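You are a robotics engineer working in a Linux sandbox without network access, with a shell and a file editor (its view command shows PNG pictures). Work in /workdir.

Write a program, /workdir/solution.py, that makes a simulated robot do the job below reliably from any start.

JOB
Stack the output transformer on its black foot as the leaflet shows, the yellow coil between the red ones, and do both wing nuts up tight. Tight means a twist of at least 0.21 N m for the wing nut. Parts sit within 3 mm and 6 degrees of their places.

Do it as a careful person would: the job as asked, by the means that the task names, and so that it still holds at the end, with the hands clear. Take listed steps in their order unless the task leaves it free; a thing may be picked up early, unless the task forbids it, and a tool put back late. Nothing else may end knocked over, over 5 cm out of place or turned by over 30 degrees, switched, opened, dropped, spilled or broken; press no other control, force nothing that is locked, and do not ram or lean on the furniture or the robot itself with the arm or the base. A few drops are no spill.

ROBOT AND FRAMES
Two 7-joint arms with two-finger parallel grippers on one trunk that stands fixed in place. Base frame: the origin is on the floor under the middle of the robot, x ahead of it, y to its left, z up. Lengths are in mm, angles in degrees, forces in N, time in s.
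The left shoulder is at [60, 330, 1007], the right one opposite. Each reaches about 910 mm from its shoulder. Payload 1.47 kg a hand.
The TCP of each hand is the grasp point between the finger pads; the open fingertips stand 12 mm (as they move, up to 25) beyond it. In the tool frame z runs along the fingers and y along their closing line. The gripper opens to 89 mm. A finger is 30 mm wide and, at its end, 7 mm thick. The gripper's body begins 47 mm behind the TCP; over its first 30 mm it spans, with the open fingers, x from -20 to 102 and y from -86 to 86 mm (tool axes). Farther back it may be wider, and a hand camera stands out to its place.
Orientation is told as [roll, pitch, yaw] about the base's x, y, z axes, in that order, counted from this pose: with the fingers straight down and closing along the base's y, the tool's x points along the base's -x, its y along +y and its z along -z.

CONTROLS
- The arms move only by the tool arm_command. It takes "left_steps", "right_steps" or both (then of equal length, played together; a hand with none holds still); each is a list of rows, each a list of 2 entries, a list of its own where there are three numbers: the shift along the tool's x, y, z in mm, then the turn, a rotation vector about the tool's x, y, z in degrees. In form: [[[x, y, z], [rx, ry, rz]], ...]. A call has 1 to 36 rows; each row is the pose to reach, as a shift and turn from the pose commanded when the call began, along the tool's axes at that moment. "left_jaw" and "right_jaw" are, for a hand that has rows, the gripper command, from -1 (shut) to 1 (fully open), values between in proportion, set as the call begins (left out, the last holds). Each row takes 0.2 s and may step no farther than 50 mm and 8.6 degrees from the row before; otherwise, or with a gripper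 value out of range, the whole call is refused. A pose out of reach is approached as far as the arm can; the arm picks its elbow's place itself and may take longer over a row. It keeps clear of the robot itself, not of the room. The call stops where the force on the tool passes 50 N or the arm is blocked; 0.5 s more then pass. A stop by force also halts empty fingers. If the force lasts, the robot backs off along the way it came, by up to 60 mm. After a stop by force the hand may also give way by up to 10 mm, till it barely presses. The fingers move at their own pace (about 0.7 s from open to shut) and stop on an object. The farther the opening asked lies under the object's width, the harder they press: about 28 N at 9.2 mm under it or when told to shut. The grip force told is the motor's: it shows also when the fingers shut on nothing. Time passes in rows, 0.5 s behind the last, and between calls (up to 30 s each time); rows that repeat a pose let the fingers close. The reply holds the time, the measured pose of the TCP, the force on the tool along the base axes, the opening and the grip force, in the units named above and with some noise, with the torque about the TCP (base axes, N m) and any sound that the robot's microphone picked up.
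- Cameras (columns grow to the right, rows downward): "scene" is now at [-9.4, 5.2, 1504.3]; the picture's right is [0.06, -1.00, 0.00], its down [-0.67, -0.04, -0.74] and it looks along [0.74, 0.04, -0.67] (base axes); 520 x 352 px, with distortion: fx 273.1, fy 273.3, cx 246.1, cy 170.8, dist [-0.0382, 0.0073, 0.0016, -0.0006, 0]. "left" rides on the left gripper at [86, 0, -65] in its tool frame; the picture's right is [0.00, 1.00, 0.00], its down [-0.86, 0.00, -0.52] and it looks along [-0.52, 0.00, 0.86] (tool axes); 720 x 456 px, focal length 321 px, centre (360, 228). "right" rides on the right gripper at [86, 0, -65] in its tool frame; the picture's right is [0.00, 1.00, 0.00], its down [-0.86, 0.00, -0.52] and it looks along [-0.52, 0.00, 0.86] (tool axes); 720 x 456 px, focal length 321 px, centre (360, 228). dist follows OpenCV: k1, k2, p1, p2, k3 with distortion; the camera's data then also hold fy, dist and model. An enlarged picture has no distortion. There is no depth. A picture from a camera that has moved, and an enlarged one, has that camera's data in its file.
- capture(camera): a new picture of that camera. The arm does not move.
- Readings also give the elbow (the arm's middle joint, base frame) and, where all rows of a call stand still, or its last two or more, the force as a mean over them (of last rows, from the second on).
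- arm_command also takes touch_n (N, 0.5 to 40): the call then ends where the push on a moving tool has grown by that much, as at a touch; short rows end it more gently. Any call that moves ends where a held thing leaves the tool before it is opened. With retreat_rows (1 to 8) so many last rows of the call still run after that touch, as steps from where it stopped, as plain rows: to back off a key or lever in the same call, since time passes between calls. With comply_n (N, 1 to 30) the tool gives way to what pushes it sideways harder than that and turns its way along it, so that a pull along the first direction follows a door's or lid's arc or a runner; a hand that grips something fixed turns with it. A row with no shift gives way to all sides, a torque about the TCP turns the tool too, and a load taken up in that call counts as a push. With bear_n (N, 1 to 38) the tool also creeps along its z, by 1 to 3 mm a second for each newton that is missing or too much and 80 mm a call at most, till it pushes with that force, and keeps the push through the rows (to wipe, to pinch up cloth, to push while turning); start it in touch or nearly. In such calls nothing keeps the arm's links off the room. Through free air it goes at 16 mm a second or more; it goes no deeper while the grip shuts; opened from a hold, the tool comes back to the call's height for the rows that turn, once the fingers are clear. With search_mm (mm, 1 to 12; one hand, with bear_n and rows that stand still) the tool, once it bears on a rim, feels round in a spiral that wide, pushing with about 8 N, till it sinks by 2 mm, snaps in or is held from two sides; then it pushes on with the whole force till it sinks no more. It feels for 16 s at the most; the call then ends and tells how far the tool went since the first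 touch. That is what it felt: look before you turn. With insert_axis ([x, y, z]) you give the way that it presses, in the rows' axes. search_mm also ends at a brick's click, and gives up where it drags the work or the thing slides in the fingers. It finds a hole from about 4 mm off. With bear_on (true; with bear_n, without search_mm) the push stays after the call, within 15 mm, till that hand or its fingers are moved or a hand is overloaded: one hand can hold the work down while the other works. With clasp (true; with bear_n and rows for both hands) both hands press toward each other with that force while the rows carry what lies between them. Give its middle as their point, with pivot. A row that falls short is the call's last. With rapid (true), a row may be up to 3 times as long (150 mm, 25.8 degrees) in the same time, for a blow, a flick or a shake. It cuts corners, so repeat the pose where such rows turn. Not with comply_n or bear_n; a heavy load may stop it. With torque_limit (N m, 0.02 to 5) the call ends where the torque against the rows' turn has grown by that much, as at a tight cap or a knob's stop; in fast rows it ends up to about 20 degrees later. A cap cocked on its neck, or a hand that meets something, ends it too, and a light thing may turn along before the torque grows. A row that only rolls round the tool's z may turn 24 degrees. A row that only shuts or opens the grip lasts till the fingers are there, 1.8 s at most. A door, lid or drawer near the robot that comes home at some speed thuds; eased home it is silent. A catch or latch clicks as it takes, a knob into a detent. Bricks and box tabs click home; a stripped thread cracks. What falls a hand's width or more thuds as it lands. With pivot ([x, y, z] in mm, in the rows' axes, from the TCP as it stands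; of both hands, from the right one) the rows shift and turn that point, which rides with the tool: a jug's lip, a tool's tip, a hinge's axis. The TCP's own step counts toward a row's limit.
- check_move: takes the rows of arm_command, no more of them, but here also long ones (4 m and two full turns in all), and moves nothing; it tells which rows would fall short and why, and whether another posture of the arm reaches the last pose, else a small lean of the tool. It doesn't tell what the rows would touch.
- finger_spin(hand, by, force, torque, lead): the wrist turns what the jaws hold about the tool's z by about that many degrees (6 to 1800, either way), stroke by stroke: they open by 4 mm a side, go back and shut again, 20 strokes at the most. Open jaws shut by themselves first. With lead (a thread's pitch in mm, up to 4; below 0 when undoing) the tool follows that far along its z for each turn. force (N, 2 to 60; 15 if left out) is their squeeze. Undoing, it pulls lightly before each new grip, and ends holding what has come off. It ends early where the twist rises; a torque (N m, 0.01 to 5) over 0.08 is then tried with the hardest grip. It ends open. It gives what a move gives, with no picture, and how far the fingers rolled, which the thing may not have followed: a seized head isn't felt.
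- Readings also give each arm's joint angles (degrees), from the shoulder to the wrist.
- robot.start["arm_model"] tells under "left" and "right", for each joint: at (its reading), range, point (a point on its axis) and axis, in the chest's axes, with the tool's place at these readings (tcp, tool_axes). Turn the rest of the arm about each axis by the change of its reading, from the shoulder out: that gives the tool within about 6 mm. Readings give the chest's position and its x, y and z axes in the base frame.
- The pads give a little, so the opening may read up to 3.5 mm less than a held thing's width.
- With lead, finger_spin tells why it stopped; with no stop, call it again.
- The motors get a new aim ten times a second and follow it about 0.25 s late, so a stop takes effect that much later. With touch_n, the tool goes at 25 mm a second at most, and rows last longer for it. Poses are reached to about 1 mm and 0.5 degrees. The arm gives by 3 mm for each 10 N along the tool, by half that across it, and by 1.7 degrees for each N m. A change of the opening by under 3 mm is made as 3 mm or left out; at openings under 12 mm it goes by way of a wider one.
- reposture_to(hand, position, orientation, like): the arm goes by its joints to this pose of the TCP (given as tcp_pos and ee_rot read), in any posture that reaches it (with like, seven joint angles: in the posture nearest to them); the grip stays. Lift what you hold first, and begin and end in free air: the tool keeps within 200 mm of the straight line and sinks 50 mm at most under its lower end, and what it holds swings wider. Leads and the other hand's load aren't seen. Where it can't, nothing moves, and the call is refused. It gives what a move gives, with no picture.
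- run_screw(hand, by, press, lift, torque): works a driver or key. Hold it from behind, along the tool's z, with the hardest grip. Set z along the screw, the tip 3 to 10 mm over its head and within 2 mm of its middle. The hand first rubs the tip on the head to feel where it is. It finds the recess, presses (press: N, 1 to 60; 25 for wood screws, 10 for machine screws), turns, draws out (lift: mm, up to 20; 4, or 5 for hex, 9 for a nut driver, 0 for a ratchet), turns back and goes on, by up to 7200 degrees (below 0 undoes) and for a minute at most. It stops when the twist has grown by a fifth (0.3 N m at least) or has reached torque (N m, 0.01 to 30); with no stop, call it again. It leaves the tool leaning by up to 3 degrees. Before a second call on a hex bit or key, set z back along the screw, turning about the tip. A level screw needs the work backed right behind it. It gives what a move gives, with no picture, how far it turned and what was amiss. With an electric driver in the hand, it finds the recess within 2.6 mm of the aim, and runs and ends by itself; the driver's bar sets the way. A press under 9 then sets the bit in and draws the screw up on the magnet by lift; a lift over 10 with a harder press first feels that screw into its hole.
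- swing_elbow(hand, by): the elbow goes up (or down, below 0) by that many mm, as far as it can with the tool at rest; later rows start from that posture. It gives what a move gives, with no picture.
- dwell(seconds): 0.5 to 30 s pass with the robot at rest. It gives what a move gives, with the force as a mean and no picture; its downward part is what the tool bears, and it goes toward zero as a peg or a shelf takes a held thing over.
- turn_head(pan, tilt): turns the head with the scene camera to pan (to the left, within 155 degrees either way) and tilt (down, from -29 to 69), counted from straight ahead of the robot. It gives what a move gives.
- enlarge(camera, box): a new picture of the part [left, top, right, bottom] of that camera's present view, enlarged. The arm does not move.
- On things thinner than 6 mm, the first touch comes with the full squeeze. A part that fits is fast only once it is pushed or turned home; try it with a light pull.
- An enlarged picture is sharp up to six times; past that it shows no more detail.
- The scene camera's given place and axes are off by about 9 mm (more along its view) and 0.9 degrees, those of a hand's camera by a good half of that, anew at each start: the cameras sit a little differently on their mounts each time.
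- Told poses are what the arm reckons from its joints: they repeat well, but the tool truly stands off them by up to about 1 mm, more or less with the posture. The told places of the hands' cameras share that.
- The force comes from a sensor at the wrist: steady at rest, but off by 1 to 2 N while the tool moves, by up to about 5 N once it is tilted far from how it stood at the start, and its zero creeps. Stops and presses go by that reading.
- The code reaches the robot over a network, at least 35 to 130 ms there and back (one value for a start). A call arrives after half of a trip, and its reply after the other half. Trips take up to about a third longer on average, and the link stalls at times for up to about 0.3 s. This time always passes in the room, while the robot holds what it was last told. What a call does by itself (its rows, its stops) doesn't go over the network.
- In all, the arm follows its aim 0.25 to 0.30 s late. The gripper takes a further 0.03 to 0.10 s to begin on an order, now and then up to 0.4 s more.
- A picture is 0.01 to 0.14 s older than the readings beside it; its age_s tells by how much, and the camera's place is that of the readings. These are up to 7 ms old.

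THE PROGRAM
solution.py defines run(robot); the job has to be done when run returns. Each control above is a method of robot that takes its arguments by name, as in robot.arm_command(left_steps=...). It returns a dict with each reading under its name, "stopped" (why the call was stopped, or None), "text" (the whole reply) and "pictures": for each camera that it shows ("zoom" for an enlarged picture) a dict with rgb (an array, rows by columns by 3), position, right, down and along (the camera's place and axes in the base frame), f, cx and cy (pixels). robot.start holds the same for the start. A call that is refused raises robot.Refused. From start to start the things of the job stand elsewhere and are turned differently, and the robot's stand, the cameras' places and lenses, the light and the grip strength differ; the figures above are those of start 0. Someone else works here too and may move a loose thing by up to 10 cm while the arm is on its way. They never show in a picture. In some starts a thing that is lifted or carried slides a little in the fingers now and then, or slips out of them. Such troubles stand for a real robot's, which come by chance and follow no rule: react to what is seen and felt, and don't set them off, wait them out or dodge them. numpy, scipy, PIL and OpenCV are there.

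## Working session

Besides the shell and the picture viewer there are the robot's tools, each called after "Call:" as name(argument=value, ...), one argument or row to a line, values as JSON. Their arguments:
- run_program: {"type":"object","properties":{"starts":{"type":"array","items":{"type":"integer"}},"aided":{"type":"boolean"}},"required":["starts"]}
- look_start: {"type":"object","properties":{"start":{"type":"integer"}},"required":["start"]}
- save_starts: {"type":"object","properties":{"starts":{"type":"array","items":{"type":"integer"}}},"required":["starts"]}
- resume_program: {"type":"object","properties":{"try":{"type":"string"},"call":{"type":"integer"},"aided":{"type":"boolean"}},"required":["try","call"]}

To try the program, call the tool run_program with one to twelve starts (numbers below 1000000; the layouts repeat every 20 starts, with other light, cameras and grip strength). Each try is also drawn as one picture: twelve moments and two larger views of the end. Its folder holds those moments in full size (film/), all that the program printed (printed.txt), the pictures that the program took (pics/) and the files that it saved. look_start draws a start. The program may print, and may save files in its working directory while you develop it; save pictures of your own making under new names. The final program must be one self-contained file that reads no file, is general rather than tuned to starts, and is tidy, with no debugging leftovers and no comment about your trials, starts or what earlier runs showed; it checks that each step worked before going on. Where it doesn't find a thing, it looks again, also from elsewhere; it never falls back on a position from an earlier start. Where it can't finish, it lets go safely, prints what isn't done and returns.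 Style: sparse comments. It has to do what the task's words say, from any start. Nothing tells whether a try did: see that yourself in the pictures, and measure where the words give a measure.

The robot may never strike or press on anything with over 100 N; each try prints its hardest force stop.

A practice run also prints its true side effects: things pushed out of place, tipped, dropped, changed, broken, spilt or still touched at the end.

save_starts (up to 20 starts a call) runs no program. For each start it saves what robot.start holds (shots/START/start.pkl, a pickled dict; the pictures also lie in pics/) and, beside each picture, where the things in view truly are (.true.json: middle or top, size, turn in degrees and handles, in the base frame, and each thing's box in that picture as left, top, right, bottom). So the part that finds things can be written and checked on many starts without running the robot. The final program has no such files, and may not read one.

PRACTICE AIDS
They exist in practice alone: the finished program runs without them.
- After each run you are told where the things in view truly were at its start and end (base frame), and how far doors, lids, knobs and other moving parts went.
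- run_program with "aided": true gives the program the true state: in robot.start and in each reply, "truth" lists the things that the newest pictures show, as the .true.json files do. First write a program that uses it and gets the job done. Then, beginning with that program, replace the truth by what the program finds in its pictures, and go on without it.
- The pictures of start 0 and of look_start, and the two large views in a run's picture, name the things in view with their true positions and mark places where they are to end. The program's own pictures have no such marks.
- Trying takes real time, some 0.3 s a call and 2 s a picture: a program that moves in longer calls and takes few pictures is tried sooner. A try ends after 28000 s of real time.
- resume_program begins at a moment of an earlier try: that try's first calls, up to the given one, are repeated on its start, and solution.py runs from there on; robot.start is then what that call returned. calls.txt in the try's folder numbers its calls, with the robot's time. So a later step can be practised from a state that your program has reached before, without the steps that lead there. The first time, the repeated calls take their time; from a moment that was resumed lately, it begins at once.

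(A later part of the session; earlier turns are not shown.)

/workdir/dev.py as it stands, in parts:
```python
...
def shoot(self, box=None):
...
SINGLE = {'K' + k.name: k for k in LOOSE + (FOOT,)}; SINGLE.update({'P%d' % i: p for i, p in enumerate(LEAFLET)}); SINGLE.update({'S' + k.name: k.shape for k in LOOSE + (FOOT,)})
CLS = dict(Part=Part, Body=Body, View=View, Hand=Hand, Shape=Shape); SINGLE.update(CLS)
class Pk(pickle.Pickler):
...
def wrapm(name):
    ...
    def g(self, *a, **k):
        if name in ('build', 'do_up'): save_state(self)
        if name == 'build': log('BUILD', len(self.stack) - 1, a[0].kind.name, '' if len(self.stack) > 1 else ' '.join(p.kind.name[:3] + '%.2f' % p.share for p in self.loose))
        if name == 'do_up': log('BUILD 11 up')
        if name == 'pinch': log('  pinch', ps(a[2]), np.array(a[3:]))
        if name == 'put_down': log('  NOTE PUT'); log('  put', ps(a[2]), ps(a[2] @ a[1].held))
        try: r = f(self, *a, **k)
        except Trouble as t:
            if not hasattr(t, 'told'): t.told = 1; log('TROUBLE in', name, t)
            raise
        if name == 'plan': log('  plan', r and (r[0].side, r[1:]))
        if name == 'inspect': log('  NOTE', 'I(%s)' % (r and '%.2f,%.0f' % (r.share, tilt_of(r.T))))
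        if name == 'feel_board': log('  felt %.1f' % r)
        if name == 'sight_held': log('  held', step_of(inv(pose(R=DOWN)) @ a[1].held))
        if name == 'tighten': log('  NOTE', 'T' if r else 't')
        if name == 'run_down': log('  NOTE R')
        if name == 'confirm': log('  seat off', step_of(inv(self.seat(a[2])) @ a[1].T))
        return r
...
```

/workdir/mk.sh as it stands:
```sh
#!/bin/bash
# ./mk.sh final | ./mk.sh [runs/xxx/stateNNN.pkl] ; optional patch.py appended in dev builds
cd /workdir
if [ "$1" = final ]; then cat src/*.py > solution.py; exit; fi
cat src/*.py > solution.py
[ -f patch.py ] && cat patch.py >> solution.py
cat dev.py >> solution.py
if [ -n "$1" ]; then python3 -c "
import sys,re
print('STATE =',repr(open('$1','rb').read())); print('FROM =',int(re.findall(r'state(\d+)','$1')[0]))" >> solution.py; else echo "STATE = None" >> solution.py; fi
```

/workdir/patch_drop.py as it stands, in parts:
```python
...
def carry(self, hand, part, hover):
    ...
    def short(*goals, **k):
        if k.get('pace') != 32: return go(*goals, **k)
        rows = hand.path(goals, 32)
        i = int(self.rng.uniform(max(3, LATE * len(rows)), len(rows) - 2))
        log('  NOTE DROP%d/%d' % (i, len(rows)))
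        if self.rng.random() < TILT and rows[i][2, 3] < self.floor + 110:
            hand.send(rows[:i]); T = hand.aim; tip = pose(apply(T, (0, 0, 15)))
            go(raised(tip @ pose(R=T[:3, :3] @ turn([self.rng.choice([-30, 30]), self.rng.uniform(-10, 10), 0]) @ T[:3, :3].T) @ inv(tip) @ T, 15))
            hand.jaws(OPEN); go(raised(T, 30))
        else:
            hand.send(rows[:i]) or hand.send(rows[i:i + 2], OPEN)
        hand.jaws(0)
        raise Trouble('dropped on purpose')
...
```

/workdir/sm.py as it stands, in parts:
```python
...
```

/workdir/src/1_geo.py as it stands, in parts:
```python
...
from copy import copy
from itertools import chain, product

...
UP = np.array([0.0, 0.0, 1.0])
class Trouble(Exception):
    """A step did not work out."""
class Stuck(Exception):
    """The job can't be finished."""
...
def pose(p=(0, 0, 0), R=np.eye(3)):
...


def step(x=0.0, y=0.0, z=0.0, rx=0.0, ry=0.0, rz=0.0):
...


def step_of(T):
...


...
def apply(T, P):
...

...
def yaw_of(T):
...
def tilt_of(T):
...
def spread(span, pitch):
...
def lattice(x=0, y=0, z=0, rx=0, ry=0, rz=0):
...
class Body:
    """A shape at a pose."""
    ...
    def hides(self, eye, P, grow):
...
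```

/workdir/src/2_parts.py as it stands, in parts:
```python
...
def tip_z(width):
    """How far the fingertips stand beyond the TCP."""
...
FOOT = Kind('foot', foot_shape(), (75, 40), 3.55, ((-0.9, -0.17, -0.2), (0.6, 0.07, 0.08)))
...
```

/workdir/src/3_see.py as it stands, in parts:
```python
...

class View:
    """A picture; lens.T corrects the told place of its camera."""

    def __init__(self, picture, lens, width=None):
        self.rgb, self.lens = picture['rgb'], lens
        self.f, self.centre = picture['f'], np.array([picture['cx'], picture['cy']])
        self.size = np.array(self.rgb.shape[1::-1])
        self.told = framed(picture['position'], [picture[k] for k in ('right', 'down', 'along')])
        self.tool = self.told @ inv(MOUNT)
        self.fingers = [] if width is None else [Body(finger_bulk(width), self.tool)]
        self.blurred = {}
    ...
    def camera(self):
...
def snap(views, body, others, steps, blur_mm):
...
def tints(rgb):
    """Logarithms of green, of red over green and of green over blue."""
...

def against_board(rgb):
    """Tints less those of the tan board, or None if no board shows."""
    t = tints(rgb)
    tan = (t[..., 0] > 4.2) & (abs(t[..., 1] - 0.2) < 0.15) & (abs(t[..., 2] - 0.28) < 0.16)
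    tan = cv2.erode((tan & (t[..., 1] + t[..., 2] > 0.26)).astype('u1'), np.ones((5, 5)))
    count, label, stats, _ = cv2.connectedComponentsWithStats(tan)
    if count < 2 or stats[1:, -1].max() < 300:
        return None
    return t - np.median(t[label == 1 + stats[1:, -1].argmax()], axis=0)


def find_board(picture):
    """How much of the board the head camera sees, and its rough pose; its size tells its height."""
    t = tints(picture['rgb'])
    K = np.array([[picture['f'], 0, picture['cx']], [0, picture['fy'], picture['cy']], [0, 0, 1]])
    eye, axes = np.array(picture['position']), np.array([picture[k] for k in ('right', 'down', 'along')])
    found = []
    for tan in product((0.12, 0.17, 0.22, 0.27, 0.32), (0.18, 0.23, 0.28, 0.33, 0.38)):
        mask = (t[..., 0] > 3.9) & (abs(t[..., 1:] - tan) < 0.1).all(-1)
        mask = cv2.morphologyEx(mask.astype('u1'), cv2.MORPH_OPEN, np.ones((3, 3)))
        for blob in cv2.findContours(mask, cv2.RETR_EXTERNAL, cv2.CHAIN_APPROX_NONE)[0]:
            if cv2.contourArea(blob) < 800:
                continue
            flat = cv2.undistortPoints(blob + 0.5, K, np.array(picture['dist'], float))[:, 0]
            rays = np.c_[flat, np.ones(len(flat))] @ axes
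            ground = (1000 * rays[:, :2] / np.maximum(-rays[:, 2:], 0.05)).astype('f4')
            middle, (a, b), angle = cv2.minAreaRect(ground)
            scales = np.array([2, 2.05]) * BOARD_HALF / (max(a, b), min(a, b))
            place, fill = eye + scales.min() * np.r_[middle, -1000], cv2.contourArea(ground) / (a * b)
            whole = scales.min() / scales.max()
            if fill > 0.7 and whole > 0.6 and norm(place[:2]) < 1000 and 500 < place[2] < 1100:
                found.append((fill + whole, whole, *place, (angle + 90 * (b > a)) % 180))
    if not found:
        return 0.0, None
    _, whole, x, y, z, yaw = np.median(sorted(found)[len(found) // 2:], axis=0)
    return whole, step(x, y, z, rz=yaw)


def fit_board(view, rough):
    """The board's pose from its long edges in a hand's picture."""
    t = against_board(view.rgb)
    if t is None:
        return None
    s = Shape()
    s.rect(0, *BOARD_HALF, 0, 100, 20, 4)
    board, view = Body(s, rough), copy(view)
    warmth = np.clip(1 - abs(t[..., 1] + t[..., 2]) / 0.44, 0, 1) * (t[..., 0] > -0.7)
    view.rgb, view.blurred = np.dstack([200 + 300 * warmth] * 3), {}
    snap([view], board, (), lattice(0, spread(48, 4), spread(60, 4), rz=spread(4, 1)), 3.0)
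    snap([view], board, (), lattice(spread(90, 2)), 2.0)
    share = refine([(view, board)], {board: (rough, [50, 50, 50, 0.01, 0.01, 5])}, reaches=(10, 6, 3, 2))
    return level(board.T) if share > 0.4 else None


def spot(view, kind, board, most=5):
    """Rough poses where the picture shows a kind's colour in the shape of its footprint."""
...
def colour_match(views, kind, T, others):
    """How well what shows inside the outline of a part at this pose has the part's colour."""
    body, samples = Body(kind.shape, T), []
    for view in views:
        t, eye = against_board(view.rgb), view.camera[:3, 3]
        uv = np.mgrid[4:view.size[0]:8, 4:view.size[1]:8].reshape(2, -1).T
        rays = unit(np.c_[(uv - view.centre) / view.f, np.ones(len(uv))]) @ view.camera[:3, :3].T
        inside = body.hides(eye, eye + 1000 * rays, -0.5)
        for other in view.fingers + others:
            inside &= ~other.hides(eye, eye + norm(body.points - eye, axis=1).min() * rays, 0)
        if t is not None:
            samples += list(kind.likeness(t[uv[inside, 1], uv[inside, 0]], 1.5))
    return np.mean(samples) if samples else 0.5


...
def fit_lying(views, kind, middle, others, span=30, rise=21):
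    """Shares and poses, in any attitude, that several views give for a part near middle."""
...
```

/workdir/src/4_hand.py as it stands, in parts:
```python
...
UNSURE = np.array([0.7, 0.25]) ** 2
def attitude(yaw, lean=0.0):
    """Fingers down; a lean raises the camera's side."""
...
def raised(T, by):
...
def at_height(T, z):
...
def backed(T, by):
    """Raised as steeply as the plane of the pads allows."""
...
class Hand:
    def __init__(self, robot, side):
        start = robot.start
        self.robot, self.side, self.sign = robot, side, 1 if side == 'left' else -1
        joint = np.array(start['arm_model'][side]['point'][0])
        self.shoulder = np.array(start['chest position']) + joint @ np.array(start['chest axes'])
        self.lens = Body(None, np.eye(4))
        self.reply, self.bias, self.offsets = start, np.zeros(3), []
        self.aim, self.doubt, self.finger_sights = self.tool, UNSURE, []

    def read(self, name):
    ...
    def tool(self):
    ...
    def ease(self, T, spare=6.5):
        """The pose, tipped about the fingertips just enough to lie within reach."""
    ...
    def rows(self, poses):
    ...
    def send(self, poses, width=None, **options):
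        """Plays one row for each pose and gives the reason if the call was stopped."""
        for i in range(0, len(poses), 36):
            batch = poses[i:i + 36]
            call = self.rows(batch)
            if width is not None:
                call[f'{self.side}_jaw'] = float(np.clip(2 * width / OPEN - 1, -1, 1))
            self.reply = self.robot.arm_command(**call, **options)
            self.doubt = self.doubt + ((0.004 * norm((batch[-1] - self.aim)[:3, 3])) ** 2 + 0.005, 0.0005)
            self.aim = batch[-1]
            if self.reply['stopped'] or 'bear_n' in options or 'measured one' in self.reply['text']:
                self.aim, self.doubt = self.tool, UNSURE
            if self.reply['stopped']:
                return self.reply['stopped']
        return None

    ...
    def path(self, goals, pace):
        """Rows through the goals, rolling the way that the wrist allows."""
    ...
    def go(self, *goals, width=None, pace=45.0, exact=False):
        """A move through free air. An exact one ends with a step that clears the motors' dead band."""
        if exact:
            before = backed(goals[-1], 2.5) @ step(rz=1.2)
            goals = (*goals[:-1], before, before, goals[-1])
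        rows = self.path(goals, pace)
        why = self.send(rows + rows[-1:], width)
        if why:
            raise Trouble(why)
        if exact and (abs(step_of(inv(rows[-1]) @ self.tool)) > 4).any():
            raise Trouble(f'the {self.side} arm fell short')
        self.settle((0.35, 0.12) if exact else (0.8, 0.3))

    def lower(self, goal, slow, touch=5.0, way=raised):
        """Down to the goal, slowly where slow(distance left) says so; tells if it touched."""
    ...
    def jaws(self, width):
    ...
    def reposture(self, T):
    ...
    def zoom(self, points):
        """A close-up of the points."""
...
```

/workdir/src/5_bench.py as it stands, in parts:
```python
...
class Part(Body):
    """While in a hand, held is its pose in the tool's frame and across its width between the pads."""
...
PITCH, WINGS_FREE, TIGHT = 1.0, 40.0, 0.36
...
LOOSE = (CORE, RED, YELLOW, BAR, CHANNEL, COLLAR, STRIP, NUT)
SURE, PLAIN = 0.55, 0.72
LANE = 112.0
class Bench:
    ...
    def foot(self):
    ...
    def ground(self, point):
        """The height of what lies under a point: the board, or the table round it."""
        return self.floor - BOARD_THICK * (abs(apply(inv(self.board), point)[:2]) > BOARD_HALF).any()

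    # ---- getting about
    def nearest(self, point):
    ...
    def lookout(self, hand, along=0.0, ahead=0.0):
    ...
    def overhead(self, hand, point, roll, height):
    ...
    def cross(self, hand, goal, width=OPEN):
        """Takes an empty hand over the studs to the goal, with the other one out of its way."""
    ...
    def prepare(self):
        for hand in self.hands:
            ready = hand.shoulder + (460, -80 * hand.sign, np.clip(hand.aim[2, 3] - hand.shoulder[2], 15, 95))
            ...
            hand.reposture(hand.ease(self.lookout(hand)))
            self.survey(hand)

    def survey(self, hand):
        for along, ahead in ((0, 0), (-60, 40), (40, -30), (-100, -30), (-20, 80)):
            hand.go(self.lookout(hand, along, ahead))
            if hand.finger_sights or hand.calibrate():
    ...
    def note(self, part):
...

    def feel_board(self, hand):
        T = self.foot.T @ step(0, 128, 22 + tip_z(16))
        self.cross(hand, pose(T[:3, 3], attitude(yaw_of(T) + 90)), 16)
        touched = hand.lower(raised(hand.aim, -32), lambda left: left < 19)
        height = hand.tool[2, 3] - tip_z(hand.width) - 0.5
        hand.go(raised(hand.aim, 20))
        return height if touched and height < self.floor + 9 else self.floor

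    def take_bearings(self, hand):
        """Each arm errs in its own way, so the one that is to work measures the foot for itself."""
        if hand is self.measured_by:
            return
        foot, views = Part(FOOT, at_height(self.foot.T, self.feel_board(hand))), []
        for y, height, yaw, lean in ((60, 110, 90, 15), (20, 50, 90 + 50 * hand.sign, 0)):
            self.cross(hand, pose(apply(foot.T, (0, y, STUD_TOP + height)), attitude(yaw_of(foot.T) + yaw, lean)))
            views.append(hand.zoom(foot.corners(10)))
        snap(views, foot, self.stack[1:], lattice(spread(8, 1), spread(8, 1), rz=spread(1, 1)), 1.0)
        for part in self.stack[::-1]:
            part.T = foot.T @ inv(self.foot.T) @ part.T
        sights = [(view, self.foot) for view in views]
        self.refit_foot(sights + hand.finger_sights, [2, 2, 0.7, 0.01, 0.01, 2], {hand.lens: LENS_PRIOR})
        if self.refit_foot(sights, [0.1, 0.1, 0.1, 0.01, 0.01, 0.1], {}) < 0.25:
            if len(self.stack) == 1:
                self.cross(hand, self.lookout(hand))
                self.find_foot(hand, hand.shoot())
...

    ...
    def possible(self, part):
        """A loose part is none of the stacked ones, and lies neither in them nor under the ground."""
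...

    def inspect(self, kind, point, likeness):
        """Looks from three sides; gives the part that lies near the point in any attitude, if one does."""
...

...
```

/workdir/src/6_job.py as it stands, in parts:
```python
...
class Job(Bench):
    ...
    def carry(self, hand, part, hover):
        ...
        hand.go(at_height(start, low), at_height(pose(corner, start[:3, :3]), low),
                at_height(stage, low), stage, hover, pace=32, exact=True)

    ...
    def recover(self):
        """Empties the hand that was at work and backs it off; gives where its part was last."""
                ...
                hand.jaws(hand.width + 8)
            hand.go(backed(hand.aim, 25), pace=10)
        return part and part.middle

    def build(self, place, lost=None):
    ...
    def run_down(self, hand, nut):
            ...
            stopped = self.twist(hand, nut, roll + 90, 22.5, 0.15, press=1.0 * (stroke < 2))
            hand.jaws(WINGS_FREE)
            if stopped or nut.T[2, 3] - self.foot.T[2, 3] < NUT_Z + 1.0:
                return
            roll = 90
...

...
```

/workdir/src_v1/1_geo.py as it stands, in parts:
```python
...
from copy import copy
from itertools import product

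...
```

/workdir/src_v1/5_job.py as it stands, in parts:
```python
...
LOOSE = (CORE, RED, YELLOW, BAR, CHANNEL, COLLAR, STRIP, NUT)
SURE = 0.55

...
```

```bash
cd /workdir && python3 - <<'E'
p='src/3_see.py'; s=open(p).read()
i=s.index("def against_board"); j=s.index("def find_board")
s=s[:i]+'''def against_board(view):
    """Tints less those of the tan board as this camera last showed it; None if it never did."""
    t = tints(view.rgb)
    tan = (t[..., 0] > 4.2) & (abs(t[..., 1] - 0.2) < 0.15) & (abs(t[..., 2] - 0.28) < 0.16)
    tan = cv2.erode((tan & (t[..., 1] + t[..., 2] > 0.26)).astype('u1'), np.ones((5, 5)))
    count, label, stats, _ = cv2.connectedComponentsWithStats(tan)
    if count > 1 and stats[1:, -1].max() > 0.02 * tan.size:
        view.lens.tan = np.median(t[label == 1 + stats[1:, -1].argmax()], axis=0)
    return None if view.lens.tan is None else t - view.lens.tan


'''+s[j:]
s=s.replace("against_board(view.rgb)","against_board(view)")
s=s.replace('''        if t is not None:
            samples += list(kind.likeness(t[uv[inside, 1], uv[inside, 0]], 1.5))
    return np.mean(samples) if samples else 0.5
''','''        samples += list(kind.likeness(t[uv[inside, 1], uv[inside, 0]], 1.5))
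    return np.mean(samples or [0])
''')
s=s.replace('''class View:
    """A picture; lens.T corrects the told place of its camera."""
''','''class Lens:
    """T corrects the told place of a hand's camera; tan is how it shows the board."""

    def __init__(self):
        self.T, self.tan = np.eye(4), None


class View:
    """A picture from a hand's camera."""
''')
open(p,'w').write(s)

p='src/4_hand.py'; s=open(p).read()
s=s.replace("        self.lens = Body(None, np.eye(4))\n","        self.lens, self.strained = Lens(), False\n")
s=s.replace('''        if exact and (abs(step_of(inv(rows[-1]) @ self.tool)) > 4).any():
            raise Trouble''','''        if abs(step_of(inv(rows[-1]) @ self.tool)).max() > (4 if exact else 12):
            self.aim, self.doubt, self.strained = self.tool, UNSURE, True
            raise Trouble''')
s=s.replace('''        self.aim, self.doubt = self.tool, UNSURE
        if self.reply['stopped']:
            raise Trouble(self.reply['stopped'])
''','''        self.aim, self.doubt, self.strained = self.tool, UNSURE, False
        if self.reply['stopped']:
            raise Trouble(self.reply['stopped'])
''')
open(p,'w').write(s)

p='src/5_bench.py'; s=open(p).read()
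i=s.index("    def inspect(")
s=s[:i]+'''    def inspect(self, kind, point):
        """Looks from three sides; gives the part that lies near the point in any attitude, if one does."""
        hand, views = self.nearest(point), []
        self.take_bearings(hand)
        box = point + np.array(list(product((-1, 1), repeat=3))) * (22 + 0.7 * kind.half[0]) * (1, 1, 0.3)
        for roll in (-75, 0, 75)[::1 if hand.roll(hand.aim) < 0 else -1]:
            self.cross(hand, self.overhead(hand, point, roll, 75))
            views.append(hand.zoom(box))
        for share, T in fit_lying(views, kind, point, self.stack):
            part = Part(kind, T, share + 1, inspected=True)
            if share > 0.5 and self.possible(part) and colour_match(views, kind, T, self.stack) > 0.4:
                self.note(part)
                return part
        return None

    def search(self, kind, stations, near):
        """Inspects what has the kind's colour, the likeliest first, from one station after another."""
        seen = [p.middle for p in self.loose if p.kind is kind]
        for hand, station in stations:
            self.cross(hand, station)
            view, options = hand.shoot(), []
            eye = view.camera[:3, 3]
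            for likeness, T in spot(view, kind, self.board):
                top = T[:3, 3] + UP * kind.height
                point = np.r_[top[:2], self.floor + kind.stand / 2 + min(kind.height, 36) / 2]
                explained = any(p.hides(eye, [2 * top - eye], 3)[0] for p in self.things)
                options.append((norm((point - near)[:2]) / 400 + 0.4 * explained - likeness, point))
            for _, point in sorted(options, key=lambda o: o[0])[:3]:
                if all(norm((point - p)[:2]) > 12 for p in seen):
                    seen.append(point)
                    part = self.inspect(kind, point)
                    if part:
                        return part
        return None

    def find(self, place, near):
        """A part for the place: the one last seen near a point, else a known one, else any."""
        kind, part = place.kind, None
        if near is not None:
            seat = apply(self.seat(place), (0, 0, kind.height / 2))
            if norm((near - seat)[:2]) < 45:
                for point in seat, seat + UP * place.depth, np.r_[self.foot.T[:2, 3], seat[2]]:
                    part = part or self.inspect(kind, point)
            hand = self.nearest(near)
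            part = part or self.search(kind, [(hand, self.overhead(hand, near, 0, 150))], near)
        part = part or max((p for p in self.loose if p.kind is kind), key=lambda p: p.share, default=None)
        near = self.foot.middle if near is None else near
        hands = sorted(self.hands, key=lambda hand: hand is not self.nearest(near))
        shifts = (0, 0), (90, -70), (-90, 70), (90, 70), (-160, -70)
        part = part or self.search(kind, [(h, self.lookout(h, *s)) for s in shifts for h in hands], near)
        if part is None:
            raise Stuck(f'no {kind.name} was found')
        return part


'''
s=s.replace("SURE, PLAIN = 0.55, 0.72","SURE = 0.55")
s=s.replace('''        snap(views, foot, self.stack[1:], lattice(spread(8, 1), spread(8, 1), rz=spread(1, 1)), 1.0)
        for part in self.stack[::-1]:
''','''        snap(views, foot, self.stack[1:], lattice(spread(8, 1), spread(8, 1), rz=spread(1, 1)), 1.0)
        before = [(body, body.T) for body in (*self.stack, hand.lens)]
        for part in self.stack[::-1]:
''')
s=s.replace('''< 0.25:
            if len(self.stack) == 1:''','''< 0.25:
            for body, T in before:
                body.T = T
            if len(self.stack) == 1:''')
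open(p,'w').write(s)

p='src/1_geo.py'; s=open(p).read()
s=s.replace("from itertools import chain, product","from itertools import product")
open(p,'w').write(s)

p='src/6_job.py'; s=open(p).read()
s=s.replace('''            hand.go(backed(hand.aim, 25), pace=10)
        return part and part.middle
''','''            hand.send(hand.path([backed(hand.aim, 25)], 10))
            if hand.strained:
                hand.send(hand.path([at_height(hand.aim, self.floor + 230)], 25))
                hand.reposture(hand.ease(self.lookout(hand)))
        return part and part.middle
''')
s=s.replace("stage, hover, pace=32, exact=True)","stage, hover, pace=20 if part.kind.small else 32, exact=True)")
open(p,'w').write(s)
p='dev.py'; s=open(p).read()
s=s.replace("(r.share, tilt_of(r.T))","(r.share - 1, tilt_of(r.T))").replace("CLS = dict(Part=Part,","CLS = dict(Lens=Lens, Part=Part,")
open(p,'w').write(s)
p='patch_drop.py'; s=open(p).read()
s=s.replace("if k.get('pace') != 32: return","if k.get('pace') not in (20, 32): return").replace("hand.path(goals, 32)","hand.path(goals, k['pace'])")
open(p,'w').write(s)
import re
for p in 'ov.py','t2.py','sv.py':
    s=open(p).read(); s=re.sub(r"Body\(None,(d\['lens'\]|L|np.eye\(4\))\)",r"mklens(\1)",s); open(p,'w').write(s)
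open('lib.py','a').write("def mklens(T):\n    l=Lens(); l.T=T; return l\n")
E
grep -n "near = self.recover\|def recover" -A3 src/6_job.py | head; grep -E "^(7[0-9]|8[0-9]|9[01]) " runs/025_start26/log.txt | cut -c1-200
```

```text
298:    def recover(self):
299-        """Empties the hand that was at work and backs it off; gives where its part was last."""
300-        hand, part = self.active, self.part
301-        if part in self.loose:
--
324:                near = self.recover() if attempt or lost else None
325-                part = self.part = self.find(place, near)
326-                if self.sits(part, place, 2.5):
327-                    self.loose.remove(part)
70 126s    > r 1 {'right_jaw': -1.0} [584.4, -51.3, 780.7] [0.1, 0.1, -89.0] F [0.1, 0.3, -0.1] Tz 0.0 w 54.0 
71 127s    > r 4  [584.1, -51.1, 786.9] [0.1, 0.1, -89.0] F [0.1, 0.3, -1.2] Tz 0.0 w 54.0 
72 130s    > r 11  [694.6, -50.6, 841.0] [0.0, -0.1, -89.2] F [0.5, 0.2, -0.8] Tz 0.0 w 54.0 
73 130s      fit red coil [694.2 -51.2 817.7 y-89.1 t0.2] 0.81 z073
73 130s      fit red coil [694.3 -51.9 817.1 y-89.1 t0.7] 0.94 z073
73 130s      fit core [695.1 -51.4 758.6 y90.5 t0.1] 0.30 z073
73 130s   held [  0.76   0.1  -23.87  -0.03  -0.64   0.09]
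74 132s    > r 4  [695.4, -50.3, 837.5] [0.1, 0.7, -89.5] F [0.2, 0.1, -1.1] Tz 0.0 w 54.0 
75 136s    > r 19 {'touch_n': 5.0} [695.9, -50.5, 797.9] [0.1, 0.7, -89.5] F [0.6, 0.1, 0.5] Tz 0.0 w 54.0 stopped in row 18 (right hand): the force on the tool changed by as much as was asked; the co
76 139s    > r 10  [695.7, -49.5, 841.8] [0.1, 0.7, -89.5] F [0.2, 0.1, -1.2] Tz -0.01 w 54.0 
77 140s    > r 4  [695.6, -49.5, 842.0] [-0.2, 0.7, -89.8] F [0.2, 0.2, -0.8] Tz 0.0 w 54.0 
78 140s      fit red coil [695.3 -50.6 818.1 y-89.7 t0.2] 0.96 z078
78 140s      fit red coil [695.3 -50.8 817.9 y-89.7 t0.3] 0.93 z078
78 140s      fit core [695.4 -51.4 758.6 y90.4 t0.1] 0.40 z078
78 140s   held [  0.78   0.08 -23.86  -0.02  -0.68   0.06]
79 142s    > r 4  [695.4, -49.9, 837.3] [-0.2, 0.7, -89.8] F [0.2, 0.3, -0.7] Tz 0.0 w 54.0 
80 146s    > r 19 {'touch_n': 5.0} [695.4, -50.1, 797.7] [-0.2, 0.6, -89.9] F [0.3, 0.0, 0.3] Tz 0.0 w 54.0 stopped in row 17 (right hand): the force on the tool changed by as much as was asked; the c
81 147s    > r 1 {'right_jaw': 0.44} [695.3, -50.1, 797.6] [-0.2, 0.6, -89.4] F [0.3, 0.4, 0.0] Tz -0.01 w 64.4 
82 149s    > r 8  [695.0, -50.0, 889.8] [-0.2, 0.6, -89.4] F [-0.1, 0.1, -0.2] Tz -0.01 w 64.4 
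83 150s    > r 1 {'right_jaw': 1.0} [695.0, -50.0, 889.7] [-0.2, 0.6, -89.4] F [0.0, -0.1, -0.2] Tz -0.01 w 88.8 
84 150s      fit red coil [694.6 -50.6 771.4 y-89.9 t0.0] 0.35 z084
84 150s TROUBLE in confirm the red coil does not sit in its place
85 152s    > r 4  [695.3, -50.0, 914.5] [-0.2, 0.6, -89.4] F [0.1, 0.1, -0.1] Tz 0.0 w 88.8 
86 153s    > r 4 {'right_jaw': 1.0} [695.3, -50.9, 892.4] [0.1, -0.2, -81.2] F [0.2, -0.1, 0.0] Tz 0.0 w 88.8 
88 156s    > r 13 {'right_jaw': 1.0} [695.9, -50.9, 893.0] [0.1, 0.0, -156.1] F [0.4, 0.2, 0.3] Tz -0.01 w 88.8 
90 160s    > r 13 {'right_jaw': 1.0} [696.0, -50.5, 892.8] [0.0, -0.1, 128.6] F [0.3, 0.3, -0.3] Tz 0.0 w 88.8 
91 160s      lying red coil [695. -51. 777.] 0.66[694.8 -50.7 774.7 y-89.5 t0.9] 0.58[702.3 -46.1 764.6 y-88.9 t73.4] [87, 89, 91]
91 160s   NOTE I(0.84,1)
91 160s   plan ('left', [180, 13, 0])
```

```bash
cd /workdir && awk '$1>=13 && $1<=114' runs/025_start26/log.txt | grep -E "fit|felt|lying|touch_n|seat" | cut -c1-150
```

```text
16 40s    > l 17 {'touch_n': 5.0} [564.9, -52.8, 780.0] [0.0, -0.1, 180.0] F [-0.1, 0.2, 1.0] Tz 0.01 w 15.6 stopped in row 10 (left hand): the force 
17 41s   felt 754.4
22 46s      fit foot [694.4 -51.4 753.8 y90.1 t0.0] 0.61 z020
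22 46s      fit foot [694.4 -51.4 753.8 y90.1 t0.0] 0.52 z020
24 51s      fit core [754.4 168.2 753.8 y89.9 t0.0] 0.91 z024
26 55s    > l 11 {'touch_n': 6} [753.8, 171.1, 797.2] [-0.1, 12.0, 89.8] F [0.0, -0.1, 0.2] Tz 0.0 w 40.0 
30 63s      fit core [693.7 -51.2 773.9 y90.3 t0.1] 0.97 z030
30 63s      fit core [693.7 -51.3 773.7 y90.3 t0.2] 0.93 z030
30 63s      fit foot [694.5 -51.4 753.9 y90.6 t0.0] 0.56 z030
32 68s    > l 11 {'touch_n': 5.0} [694.6, -49.1, 801.5] [0.1, 12.0, 90.7] F [0.7, 0.2, -3.8] Tz -0.02 w 24.8 stopped in row 11 (left hand): the force 
36 72s      fit core [694.0 -52.1 757.7 y90.9 t0.1] 0.77 z036
36 72s      fit foot [694.1 -51.4 753.9 y90.4 t0.0] 0.49 z036
36 72s   seat off [-0.74  0.17 -0.16  0.03  0.04  0.52]
38 76s      fit red coil [622.8 303.1 754.9 y-89.9 t0.0] 0.96 z038
40 79s    > l 4 {'touch_n': 6} [622.7, 308.0, 780.4] [-0.1, 12.0, 90.3] F [0.1, 0.0, 0.1] Tz -0.01 w 68.4 
53 100s    > r 17 {'touch_n': 5.0} [567.2, -50.4, 794.6] [0.2, -0.1, -179.5] F [0.0, -0.1, -0.1] Tz 0.0 w 16.4 stopped in row 4 (right hand): the forc
54 101s   felt 753.8
59 106s      fit foot [694.8 -50.7 754.8 y90.2 t0.0] 0.59 z057
59 106s      fit foot [694.8 -50.7 754.8 y90.2 t0.0] 0.49 z057
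65 115s      lying red coil [584. -52. 760.] 0.81[583.6 -52.0 758.5 y91.0 t0.6] 0.45[584.3 -51.9 759.1 y1.2 t3.1] [61, 63, 65]
67 121s      fit red coil [583.8 -51.8 757.4 y91.0 t0.0] 1.00 z067
69 124s    > r 4 {'touch_n': 6} [584.5, -51.5, 780.6] [0.1, 0.1, -89.0] F [0.3, 0.2, -0.1] Tz 0.0 w 68.0 
73 130s      fit red coil [694.2 -51.2 817.7 y-89.1 t0.2] 0.81 z073
73 130s      fit red coil [694.3 -51.9 817.1 y-89.1 t0.7] 0.94 z073
73 130s      fit core [695.1 -51.4 758.6 y90.5 t0.1] 0.30 z073
75 136s    > r 19 {'touch_n': 5.0} [695.9, -50.5, 797.9] [0.1, 0.7, -89.5] F [0.6, 0.1, 0.5] Tz 0.0 w 54.0 stopped in row 18 (right hand): the force o
78 140s      fit red coil [695.3 -50.6 818.1 y-89.7 t0.2] 0.96 z078
78 140s      fit red coil [695.3 -50.8 817.9 y-89.7 t0.3] 0.93 z078
78 140s      fit core [695.4 -51.4 758.6 y90.4 t0.1] 0.40 z078
80 146s    > r 19 {'touch_n': 5.0} [695.4, -50.1, 797.7] [-0.2, 0.6, -89.9] F [0.3, 0.0, 0.3] Tz 0.0 w 54.0 stopped in row 17 (right hand): the force 
84 150s      fit red coil [694.6 -50.6 771.4 y-89.9 t0.0] 0.35 z084
91 160s      lying red coil [695. -51. 777.] 0.66[694.8 -50.7 774.7 y-89.5 t0.9] 0.58[702.3 -46.1 764.6 y-88.9 t73.4] [87, 89, 91]
94 173s    > l 17 {'touch_n': 5.0} [565.8, -50.5, 780.1] [-0.1, -0.2, -179.9] F [-0.2, 0.1, 0.8] Tz 0.0 w 15.6 stopped in row 12 (left hand): the forc
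95 174s   felt 754.3
100 179s      fit foot [694.6 -51.1 753.7 y90.2 t0.0] 0.68 z098
100 179s      fit foot [694.6 -51.1 753.6 y90.2 t0.0] 0.60 z098
102 184s      fit red coil [693.6 -51.3 771.4 y-89.5 t0.0] 0.85 z102
104 187s    > l 4 {'touch_n': 6} [693.8, -45.6, 797.3] [-0.2, 13.1, 90.3] F [-0.2, -0.1, 0.2] Tz 0.0 w 67.6 
108 194s      fit red coil [694.5 -51.3 816.5 y90.1 t0.1] 0.77 z108
108 194s      fit red coil [694.5 -51.1 816.2 y90.0 t0.1] 0.82 z108
108 194s      fit core [695.1 -51.5 757.5 y90.2 t0.1] 0.50 z108
110 200s    > l 19 {'touch_n': 5.0} [695.2, -45.8, 797.2] [-0.1, 13.0, 90.3] F [-0.6, -0.6, 0.2] Tz -0.01 w 54.0 stopped in row 19 (left hand): the fo
114 204s      fit red coil [694.6 -51.1 770.8 y90.4 t0.0] 1.00 z114
114 204s      fit core [694.1 -51.8 758.1 y90.4 t0.1] 0.90 z114
114 204s   seat off [ 0.61 -0.49  0.   -0.04 -0.05  0.02]
```

```bash
cd /workdir && python3 - <<'E'
p='src/5_bench.py'; s=open(p).read()
i=s.index("    def feel_board"); j=s.index("        for y, height, yaw, lean in")
s=s[:i]+'''    def feel_board(self, hand):
        """The board's height as this arm reckons it."""
        for x in (0, 60, -60):
            T = self.foot.T @ step(x, 128, 22 + tip_z(16))
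            self.cross(hand, pose(T[:3, 3], attitude(yaw_of(T) + 90)), 16)
            touched = hand.lower(raised(hand.aim, -32), lambda left: left < 19)
            height = hand.tool[2, 3] - tip_z(hand.width) - 0.5
            hand.go(raised(hand.aim, 20))
            if touched and height < self.floor + 9:
                return height
        raise Trouble('the board was not felt')

    def take_bearings(self, hand):
        """Each arm errs in its own way, so the one that is to work measures the foot for itself."""
        if hand is self.measured_by:
            return
        hand.floor = hand.floor or self.feel_board(hand)
        foot, views = Part(FOOT, at_height(self.foot.T, hand.floor)), []
'''+s[j:]
s=s.replace('''            self.survey(hand)

''','''            self.survey(hand)
        for hand in self.hands[::-1]:
            self.take_bearings(hand)

''')
open(p,'w').write(s)
p='src/4_hand.py'; s=open(p).read()
s=s.replace("self.lens, self.strained = Lens(), False","self.lens, self.floor, self.strained = Lens(), None, False")
open(p,'w').write(s)
E
sed -n '/def prepare/,/def find_foot/p' src/5_bench.py
```

```text
    def prepare(self):
        for hand in self.hands:
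            ready = hand.shoulder + (460, -80 * hand.sign, np.clip(hand.aim[2, 3] - hand.shoulder[2], 15, 95))
            way = np.linspace(hand.aim[:3, 3], ready, int(norm(ready - hand.aim[:3, 3]) / 45) + 2)
            hand.send([pose(p, hand.aim[:3, :3]) for p in way[1:]], OPEN)
        whole, self.board = find_board(self.robot.start['pictures']['scene'])
        for pan, tilt in ((0, 45), (25, 40), (-25, 40), (0, 30), (0, 58)):
            if whole < 0.93:
                self.robot.turn_head(pan=pan, tilt=tilt)
                seen = find_board(self.robot.capture(camera='scene')['pictures']['scene'])
                whole, self.board = max((whole, self.board), seen, key=lambda s: s[0])
        if self.board is None:
            raise Trouble('the board was not found')
        for hand in self.hands:
            hand.reposture(hand.ease(self.lookout(hand)))
            self.survey(hand)
        for hand in self.hands[::-1]:
            self.take_bearings(hand)

    def survey(self, hand):
        for along, ahead in ((0, 0), (-60, 40), (40, -30), (-100, -30), (-20, 80)):
            hand.go(self.lookout(hand, along, ahead))
            if hand.finger_sights or hand.calibrate():
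                view = hand.shoot()
                if self.stack or self.find_foot(hand, view):
                    for kind in LOOSE:
                        self.gather(view, kind)
                    return
        raise Trouble('the foot was not found')

    def find_foot(self, hand, view):
```

```bash
cd /workdir && python3 - <<'E'
p='src/5_bench.py'; s=open(p).read()
s=s.replace('''            self.take_bearings(hand)

    def survey''','''            hand.floor = self.feel_board(hand)

    def survey''')
s=s.replace("        raise Trouble('the board was not felt')\n","        return self.floor\n")
s=s.replace("        hand.floor = hand.floor or self.feel_board(hand)\n","")
open(p,'w').write(s)
p='src/6_job.py'; s=open(p).read()
s=s.replace('''                hand.jaws(WINGS_FREE)
                hand.go(raised(hand.aim, 25), pace=10)
''','''                hand.jaws(WINGS_FREE)
                self.recover()
''')
open(p,'w').write(s)
E
sed -i 's/^SEED, PROB, LATE, TILT = .*/SEED, PROB, LATE, TILT = 3, 0.7, 0.0, 0.6/' patch_drop.py; cp patch_drop.py patch.py; ./mk.sh
```

```text
(no output)
```

Call:
run_program(
  starts=[29,31,32],
)

```text
start 29: the program ran to its end; ended at 648 s after 341 calls; force stops 0; side effects: none; picture: runs/026_start29/film.png
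truly, at the start (base frame, mm): three-legged iron core middle [756.0, 170.0, 782.0], turned -90.0 degrees; red coil middle [706.0, 305.0, 763.0], turned -90.0 degrees; yellow coil middle [788.0, 305.0, 763.0], turned -90.0 degrees; red coil middle [624.0, 305.0, 763.0], turned -90.0 degrees; iron bar middle [656.0, 170.0, 771.0], turned -90.0 degrees; steel clamp channel middle [711.0, -260.0, 768.0], turned -90.0 degrees; terminal strip middle [781.0, -260.0, 770.0], turned -90.0 degrees; white collar middle [641.0, -230.0, 764.0], turned -90.0 degrees; white collar middle [641.0, -290.0, 764.0], turned -90.0 degrees; wing nut middle [691.0, -410.0, 766.0], turned -20.0 degrees; wing nut middle [771.0, -410.0, 766.0], turned 10.0 degrees; transformer foot middle [696.0, -50.0, 808.0], turned -90.0 degrees; transformer board middle [686.0, -50.0, 758.0], turned -90.0 degrees
truly, at the end (base frame, mm): three-legged iron core middle [696.0, -51.0, 786.0], turned -90.0 degrees; red coil middle [695.0, -50.0, 804.0], turned -90.0 degrees; yellow coil middle [695.0, -51.0, 792.0], turned -90.0 degrees; iron bar middle [697.0, -51.0, 818.0], turned -90.0 degrees; steel clamp channel middle [696.0, -50.0, 821.0], turned -90.0 degrees; terminal strip middle [696.0, -51.0, 847.0], turned -90.0 degrees; wing nut middle [696.0, -104.0, 860.0], turned 31.0 degrees; teal t-shirt middle [684.0, 491.0, 789.0], its own corners (two of the hem, then the upper outer ends) [[692.0, 398.0, 748.0], [665.0, 502.0, 747.0], [813.0, 411.0, 757.0], [624.0, 422.0, 746.0]], the middle of its top edge [716.0, 602.0, 750.0], 12% lying open; folded teal t-shirt middle [707.0, -633.0, 774.0], turned -89.0 degrees; folded teal t-shirt middle [713.0, -628.0, 754.0], turned -91.0 degrees; transformer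 foot middle [696.0, -50.0, 808.0], turned -90.0 degrees; transformer board middle [686.0, -50.0, 758.0], turned -90.0 degrees

start 31: the program ran to its end; ended at 713 s after 372 calls; force stops 0; side effects: none; picture: runs/026_start31/film.png
truly, at the start (base frame, mm): three-legged iron core middle [756.0, 170.0, 782.0], turned -90.0 degrees; red coil middle [706.0, 305.0, 763.0], turned -90.0 degrees; yellow coil middle [788.0, 305.0, 763.0], turned -90.0 degrees; red coil middle [624.0, 305.0, 763.0], turned -90.0 degrees; iron bar middle [656.0, 170.0, 771.0], turned -90.0 degrees; steel clamp channel middle [711.0, -260.0, 768.0], turned -90.0 degrees; terminal strip middle [781.0, -260.0, 770.0], turned -90.0 degrees; white collar middle [641.0, -230.0, 764.0], turned -90.0 degrees; white collar middle [641.0, -290.0, 764.0], turned -90.0 degrees; wing nut middle [691.0, -410.0, 766.0], turned -20.0 degrees; wing nut middle [771.0, -410.0, 766.0], turned 10.0 degrees
truly, at the end (base frame, mm): three-legged iron core middle [696.0, -51.0, 786.0], turned -90.0 degrees; red coil middle [696.0, -50.0, 804.0], turned -90.0 degrees; yellow coil middle [696.0, -51.0, 792.0], turned -89.0 degrees; red coil middle [696.0, -50.0, 780.0], turned -90.0 degrees; iron bar middle [696.0, -50.0, 818.0], turned -90.0 degrees; steel clamp channel middle [696.0, -50.0, 821.0], turned -90.0 degrees; terminal strip middle [696.0, -51.0, 847.0], turned -90.0 degrees; wing nut middle [696.0, -104.0, 860.0], turned 30.0 degrees; teal t-shirt middle [684.0, 491.0, 789.0], its own corners (two of the hem, then the upper outer ends) [[692.0, 398.0, 748.0], [665.0, 502.0, 747.0], [813.0, 411.0, 757.0], [624.0, 422.0, 746.0]], the middle of its top edge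 [716.0, 602.0, 750.0], 12% lying open; folded teal t-shirt middle [707.0, -633.0, 774.0], turned -89.0 degrees; folded teal t-shirt middle [713.0, -628.0, 754.0], turned -91.0 degrees; transformer foot middle [696.0, -50.0, 808.0], turned -90.0 degrees; transformer board middle [686.0, -50.0, 758.0], turned -90.0 degrees

start 32: the program ran to its end; ended at 882 s after 439 calls; force stops 0; side effects: none; picture: runs/026_start32/film.png
truly, at the start (base frame, mm): three-legged iron core middle [756.0, 170.0, 782.0], turned -90.0 degrees; red coil middle [706.0, 305.0, 763.0], turned -90.0 degrees; yellow coil middle [788.0, 305.0, 763.0], turned -90.0 degrees; red coil middle [624.0, 305.0, 763.0], turned -90.0 degrees; iron bar middle [656.0, 170.0, 771.0], turned -90.0 degrees; steel clamp channel middle [711.0, -260.0, 768.0], turned -90.0 degrees; terminal strip middle [781.0, -260.0, 770.0], turned -90.0 degrees; white collar middle [641.0, -230.0, 764.0], turned -90.0 degrees; white collar middle [641.0, -290.0, 764.0], turned -90.0 degrees; wing nut middle [691.0, -410.0, 766.0], turned -20.0 degrees; wing nut middle [771.0, -410.0, 766.0], turned 10.0 degrees; teal t-shirt middle [684.0, 491.0, 789.0], its own corners (two of the hem, then the upper outer ends) [[692.0, 398.0, 748.0], [665.0, 502.0, 747.0], [813.0, 411.0, 757.0], [624.0, 422.0, 746.0]], the middle of its top edge [716.0, 602.0, 750.0], 12% lying open
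truly, at the end (base frame, mm): three-legged iron core middle [695.0, -50.0, 786.0], turned -90.0 degrees; red coil middle [695.0, -51.0, 804.0], turned -90.0 degrees; iron bar middle [695.0, -51.0, 818.0], turned -90.0 degrees; steel clamp channel middle [695.0, -51.0, 821.0], turned -90.0 degrees; terminal strip middle [695.0, -50.0, 847.0], turned -90.0 degrees; white collar middle [696.0, -104.0, 834.0], turned -60.0 degrees; wing nut middle [695.0, -105.0, 860.0], turned 30.0 degrees; teal t-shirt middle [684.0, 491.0, 789.0], its own corners (two of the hem, then the upper outer ends) [[692.0, 398.0, 748.0], [665.0, 502.0, 747.0], [813.0, 411.0, 757.0], [624.0, 422.0, 746.0]], the middle of its top edge [716.0, 602.0, 750.0], 12% lying open; folded teal t-shirt middle [707.0, -633.0, 774.0], turned -89.0 degrees; folded teal t-shirt middle [713.0, -628.0, 754.0], turned -91.0 degrees; transformer foot middle [695.0, -51.0, 808.0], turned -90.0 degrees; transformer board middle [686.0, -50.0, 758.0], turned -90.0 degrees
```

```bash
cd /workdir; python3 sm.py 026
```

```text
026_start29 v |0cor@22 cor1.27 red1.42 red1.41 yel1.27 bar1.31 cha1.24 col1.09 col1.11 str1.09 win1.21 win1.04 |1red@41 |2yel@55 DROP11/26 I(0.97,0) |3red@91 DROP14/23 I(0.78,0) |4bar@132 |5cha@151 |6col@170 |7col@184 DROP18/26 I(0.87,0) |8str@217 DROP10/22 I(0.66,2) T@244:stopped in row 7 (right hand): the held thing left the tool; I(0.76,2) |9win@269 DROP15/44 I(0.81,90) PUT I(0.74,0) |10win@325 |11up@340 648s
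026_start31 v |0cor@22 cor1.27 red1.43 red1.42 yel1.19 bar1.41 cha1.47 col1.21 col1.22 str1.22 win1.23 win1.05 |1red@41 DROP15/21 I(0.77,0) |2yel@80 |3red@99 DROP13/23 I(0.79,0) |4bar@140 DROP12/17 I(0.83,1) |5cha@186 DROP15/19 I(0.84,0) |6col@219 |7col@233 |8str@247 DROP11/22 I(0.80,1) |9win@283 DROP6/44 T@299:the wing nut is not where it was I(0.76,4) PUT I(0.90,0) |10win@342 I- I(0.79,0) |11up@371 713s
026_start32 v |0cor@22 cor1.18 red1.41 red1.36 yel1.28 bar1.27 cha1.40 col1.19 col1.22 str1.22 win1.17 win1.06 DROP8/19 I(0.76,0) |1red@68 DROP13/21 I(0.94,0) |2yel@114 DROP15/26 I(0.87,0) |3red@160 DROP4/23 I(0.94,0) |4bar@201 |5cha@215 DROP15/19 I(0.90,0) SEARCH@250 SEARCH@251 SEARCH@259 |6col@263 DROP8/28 I(0.96,90) PUT I(0.99,0) |7col@319 |8str@333 DROP8/22 I(0.80,1) |9win@369 DROP23/44 I(0.70,119) PUT T@398:stopped in row 20 (right hand): the held thing left the tool I(0.93,0) |10win@423 |11up@438 882s
```

```bash
cd /workdir && awk '$1>=240 && $1<=263' runs/026_start32/log.txt | cut -c1-260; rm patch.py; ./mk.sh
```

```text
240 468s    > r 22 {'right_jaw': 1.0} [587.3, -49.2, 820.0] [-0.3, 0.0, -86.3] F [0.1, 0.0, 0.0] Tz 0.03 w 88.9 
241 468s      fit channel [588.2 -47.9 757.3 y93.7 t0.0] 0.76 z241
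241 468s   pinch [588.2 -47.9 782.3 y-86.3 t0.0] [33.  14.  11.4]
242 470s    > r 4 {'right_jaw': 0.06} [588.0, -48.3, 795.8] [0.0, -0.1, -86.3] F [-0.1, 0.2, 0.4] Tz 0.03 w 47.1 
243 472s    > r 5 {'touch_n': 6} [587.8, -49.1, 783.0] [0.0, -0.1, -86.4] F [0.0, 0.2, 0.3] Tz 0.03 w 47.1 
244 473s    > r 1 {'right_jaw': -1.0} [588.0, -49.2, 783.1] [0.1, -0.1, -86.4] F [0.3, 0.2, 0.2] Tz 0.03 w 32.7 
245 474s    > r 4  [587.4, -48.5, 788.5] [0.1, -0.1, -86.3] F [0.2, 0.3, -1.4] Tz 0.02 w 32.7 
246 478s    > r 13  [696.0, -50.3, 893.9] [0.2, 0.0, -90.0] F [0.0, 0.2, -1.4] Tz 0.02 w 32.7 
247 478s      fit channel [696.1 -48.9 868.1 y-89.9 t0.3] 0.65 z247
247 478s      fit channel [696.1 -49.0 868.0 y-89.9 t0.4] 0.64 z247
247 478s      fit foot [696.1 -48.6 756.6 y90.1 t0.0] 0.25 z247
247 478s   held [ -0.43   0.02 -25.8    0.08  -0.14   0.13]
248 480s    > r 4  [696.1, -49.9, 890.2] [-0.4, 0.0, -90.0] F [-0.2, 0.3, -1.2] Tz 0.02 w 32.7 
249 484s    > r 20 {'touch_n': 5.0} [695.8, -50.2, 846.3] [0.1, 0.4, -89.9] F [0.3, 0.8, 0.3] Tz 0.02 w 32.7 stopped in row 18 (right hand): the force on the tool changed by as much as was asked; the commanded pose now lies on the row's line, as far along as t
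250 501s    > r 5 {'bear_n': 6, 'search_mm': 2, 'insert_axis': [-0.01, -0.0, 1.0]} [695.6, -49.2, 846.5] [0.6, -0.4, -91.3] F [5.7, 1.6, -0.2] Tz 0.63 w 32.7 the right tool went since the first touch: [-0.1, 0.8, 0.2]
251 518s    > r 5 {'bear_n': 6, 'search_mm': 2, 'insert_axis': [0.01, -0.01, 1.0]} [695.6, -51.2, 846.0] [-0.9, 0.0, -90.8] F [1.4, 1.8, 2.0] Tz 0.04 w 33.1 the right tool went since the first touch: [0.0, -1.9, -0.6]
252 521s    > r 11  [695.4, -52.1, 892.3] [-0.9, -0.3, -89.3] F [-0.1, 0.0, -1.3] Tz 0.04 w 32.7 
253 523s    > r 4  [695.7, -51.1, 893.2] [-0.1, 0.0, -89.4] F [0.4, 0.3, -1.5] Tz 0.04 w 32.7 
254 523s      fit channel [696.1 -49.4 867.3 y-88.6 t0.3] 0.32 z254
254 523s      fit channel [695.9 -50.1 863.1 y-89.2 t0.1] 0.83 z254
254 523s      fit foot [695.6 -48.6 756.7 y90.1 t0.0] 0.60 z254
254 523s   held [  0.04  -0.01 -30.05   0.1   -0.07   0.21]
255 525s    > r 4  [695.5, -49.0, 898.8] [-0.1, 0.0, -89.9] F [-0.3, 0.4, -1.4] Tz 0.03 w 32.7 
256 525s      fit channel [695.6 -48.0 868.6 y-89.7 t0.1] 0.82 z256
256 525s      fit channel [695.6 -47.9 868.7 y-89.7 t0.1] 0.79 z256
256 525s      fit foot [695.5 -48.6 756.7 y90.2 t0.0] 0.65 z256
256 525s   held [  0.08  -0.01 -30.08   0.15  -0.08   0.22]
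257 527s    > r 4  [694.7, -48.8, 893.7] [-0.2, 0.0, -89.8] F [-0.2, 0.1, -1.2] Tz 0.04 w 32.7 
258 530s    > r 22 {'touch_n': 5.0} [695.2, -49.7, 880.4] [-0.2, 0.0, -89.8] F [-0.4, 0.1, -1.6] Tz 0.04 w 32.7 stopped in row 10 (right hand): the force on the tool changed by as much as was asked; the commanded pose now lies on the row's line, as far along a
259 536s    > r 5 {'bear_n': 6, 'search_mm': 2, 'insert_axis': [-0.0, 0.0, 1.0]} [694.6, -50.8, 845.5] [0.0, 0.0, -90.0] F [0.2, 0.4, 0.3] Tz 0.04 w 32.7 the right tool went since the first touch: [-0.2, -1.2, -17.5] stopped in row 5 (right hand): it sank and 
260 537s    > r 1 {'right_jaw': -0.03} [694.6, -50.8, 845.4] [0.0, 0.0, -90.0] F [0.0, 0.5, 0.2] Tz 0.04 w 42.6 
261 538s    > r 5  [695.0, -50.7, 892.3] [0.0, 0.0, -90.1] F [0.2, 0.4, 0.1] Tz 0.04 w 42.6 
262 540s    > r 1 {'right_jaw': 1.0} [694.8, -50.4, 891.9] [0.0, 0.0, -90.0] F [0.1, 0.3, 0.2] Tz 0.04 w 88.9 
263 540s      fit channel [695.0 -49.3 816.0 y-89.9 t0.1] 0.86 z263
263 540s      fit foot [695.4 -48.8 756.7 y90.2 t0.0] 0.77 z263
263 540s   seat off [ -0.48   0.44   1.17   0.12   0.02 179.89]
263 540s BUILD 6 collar 
263 540s   plan ('right', [90, 4, 120])
```

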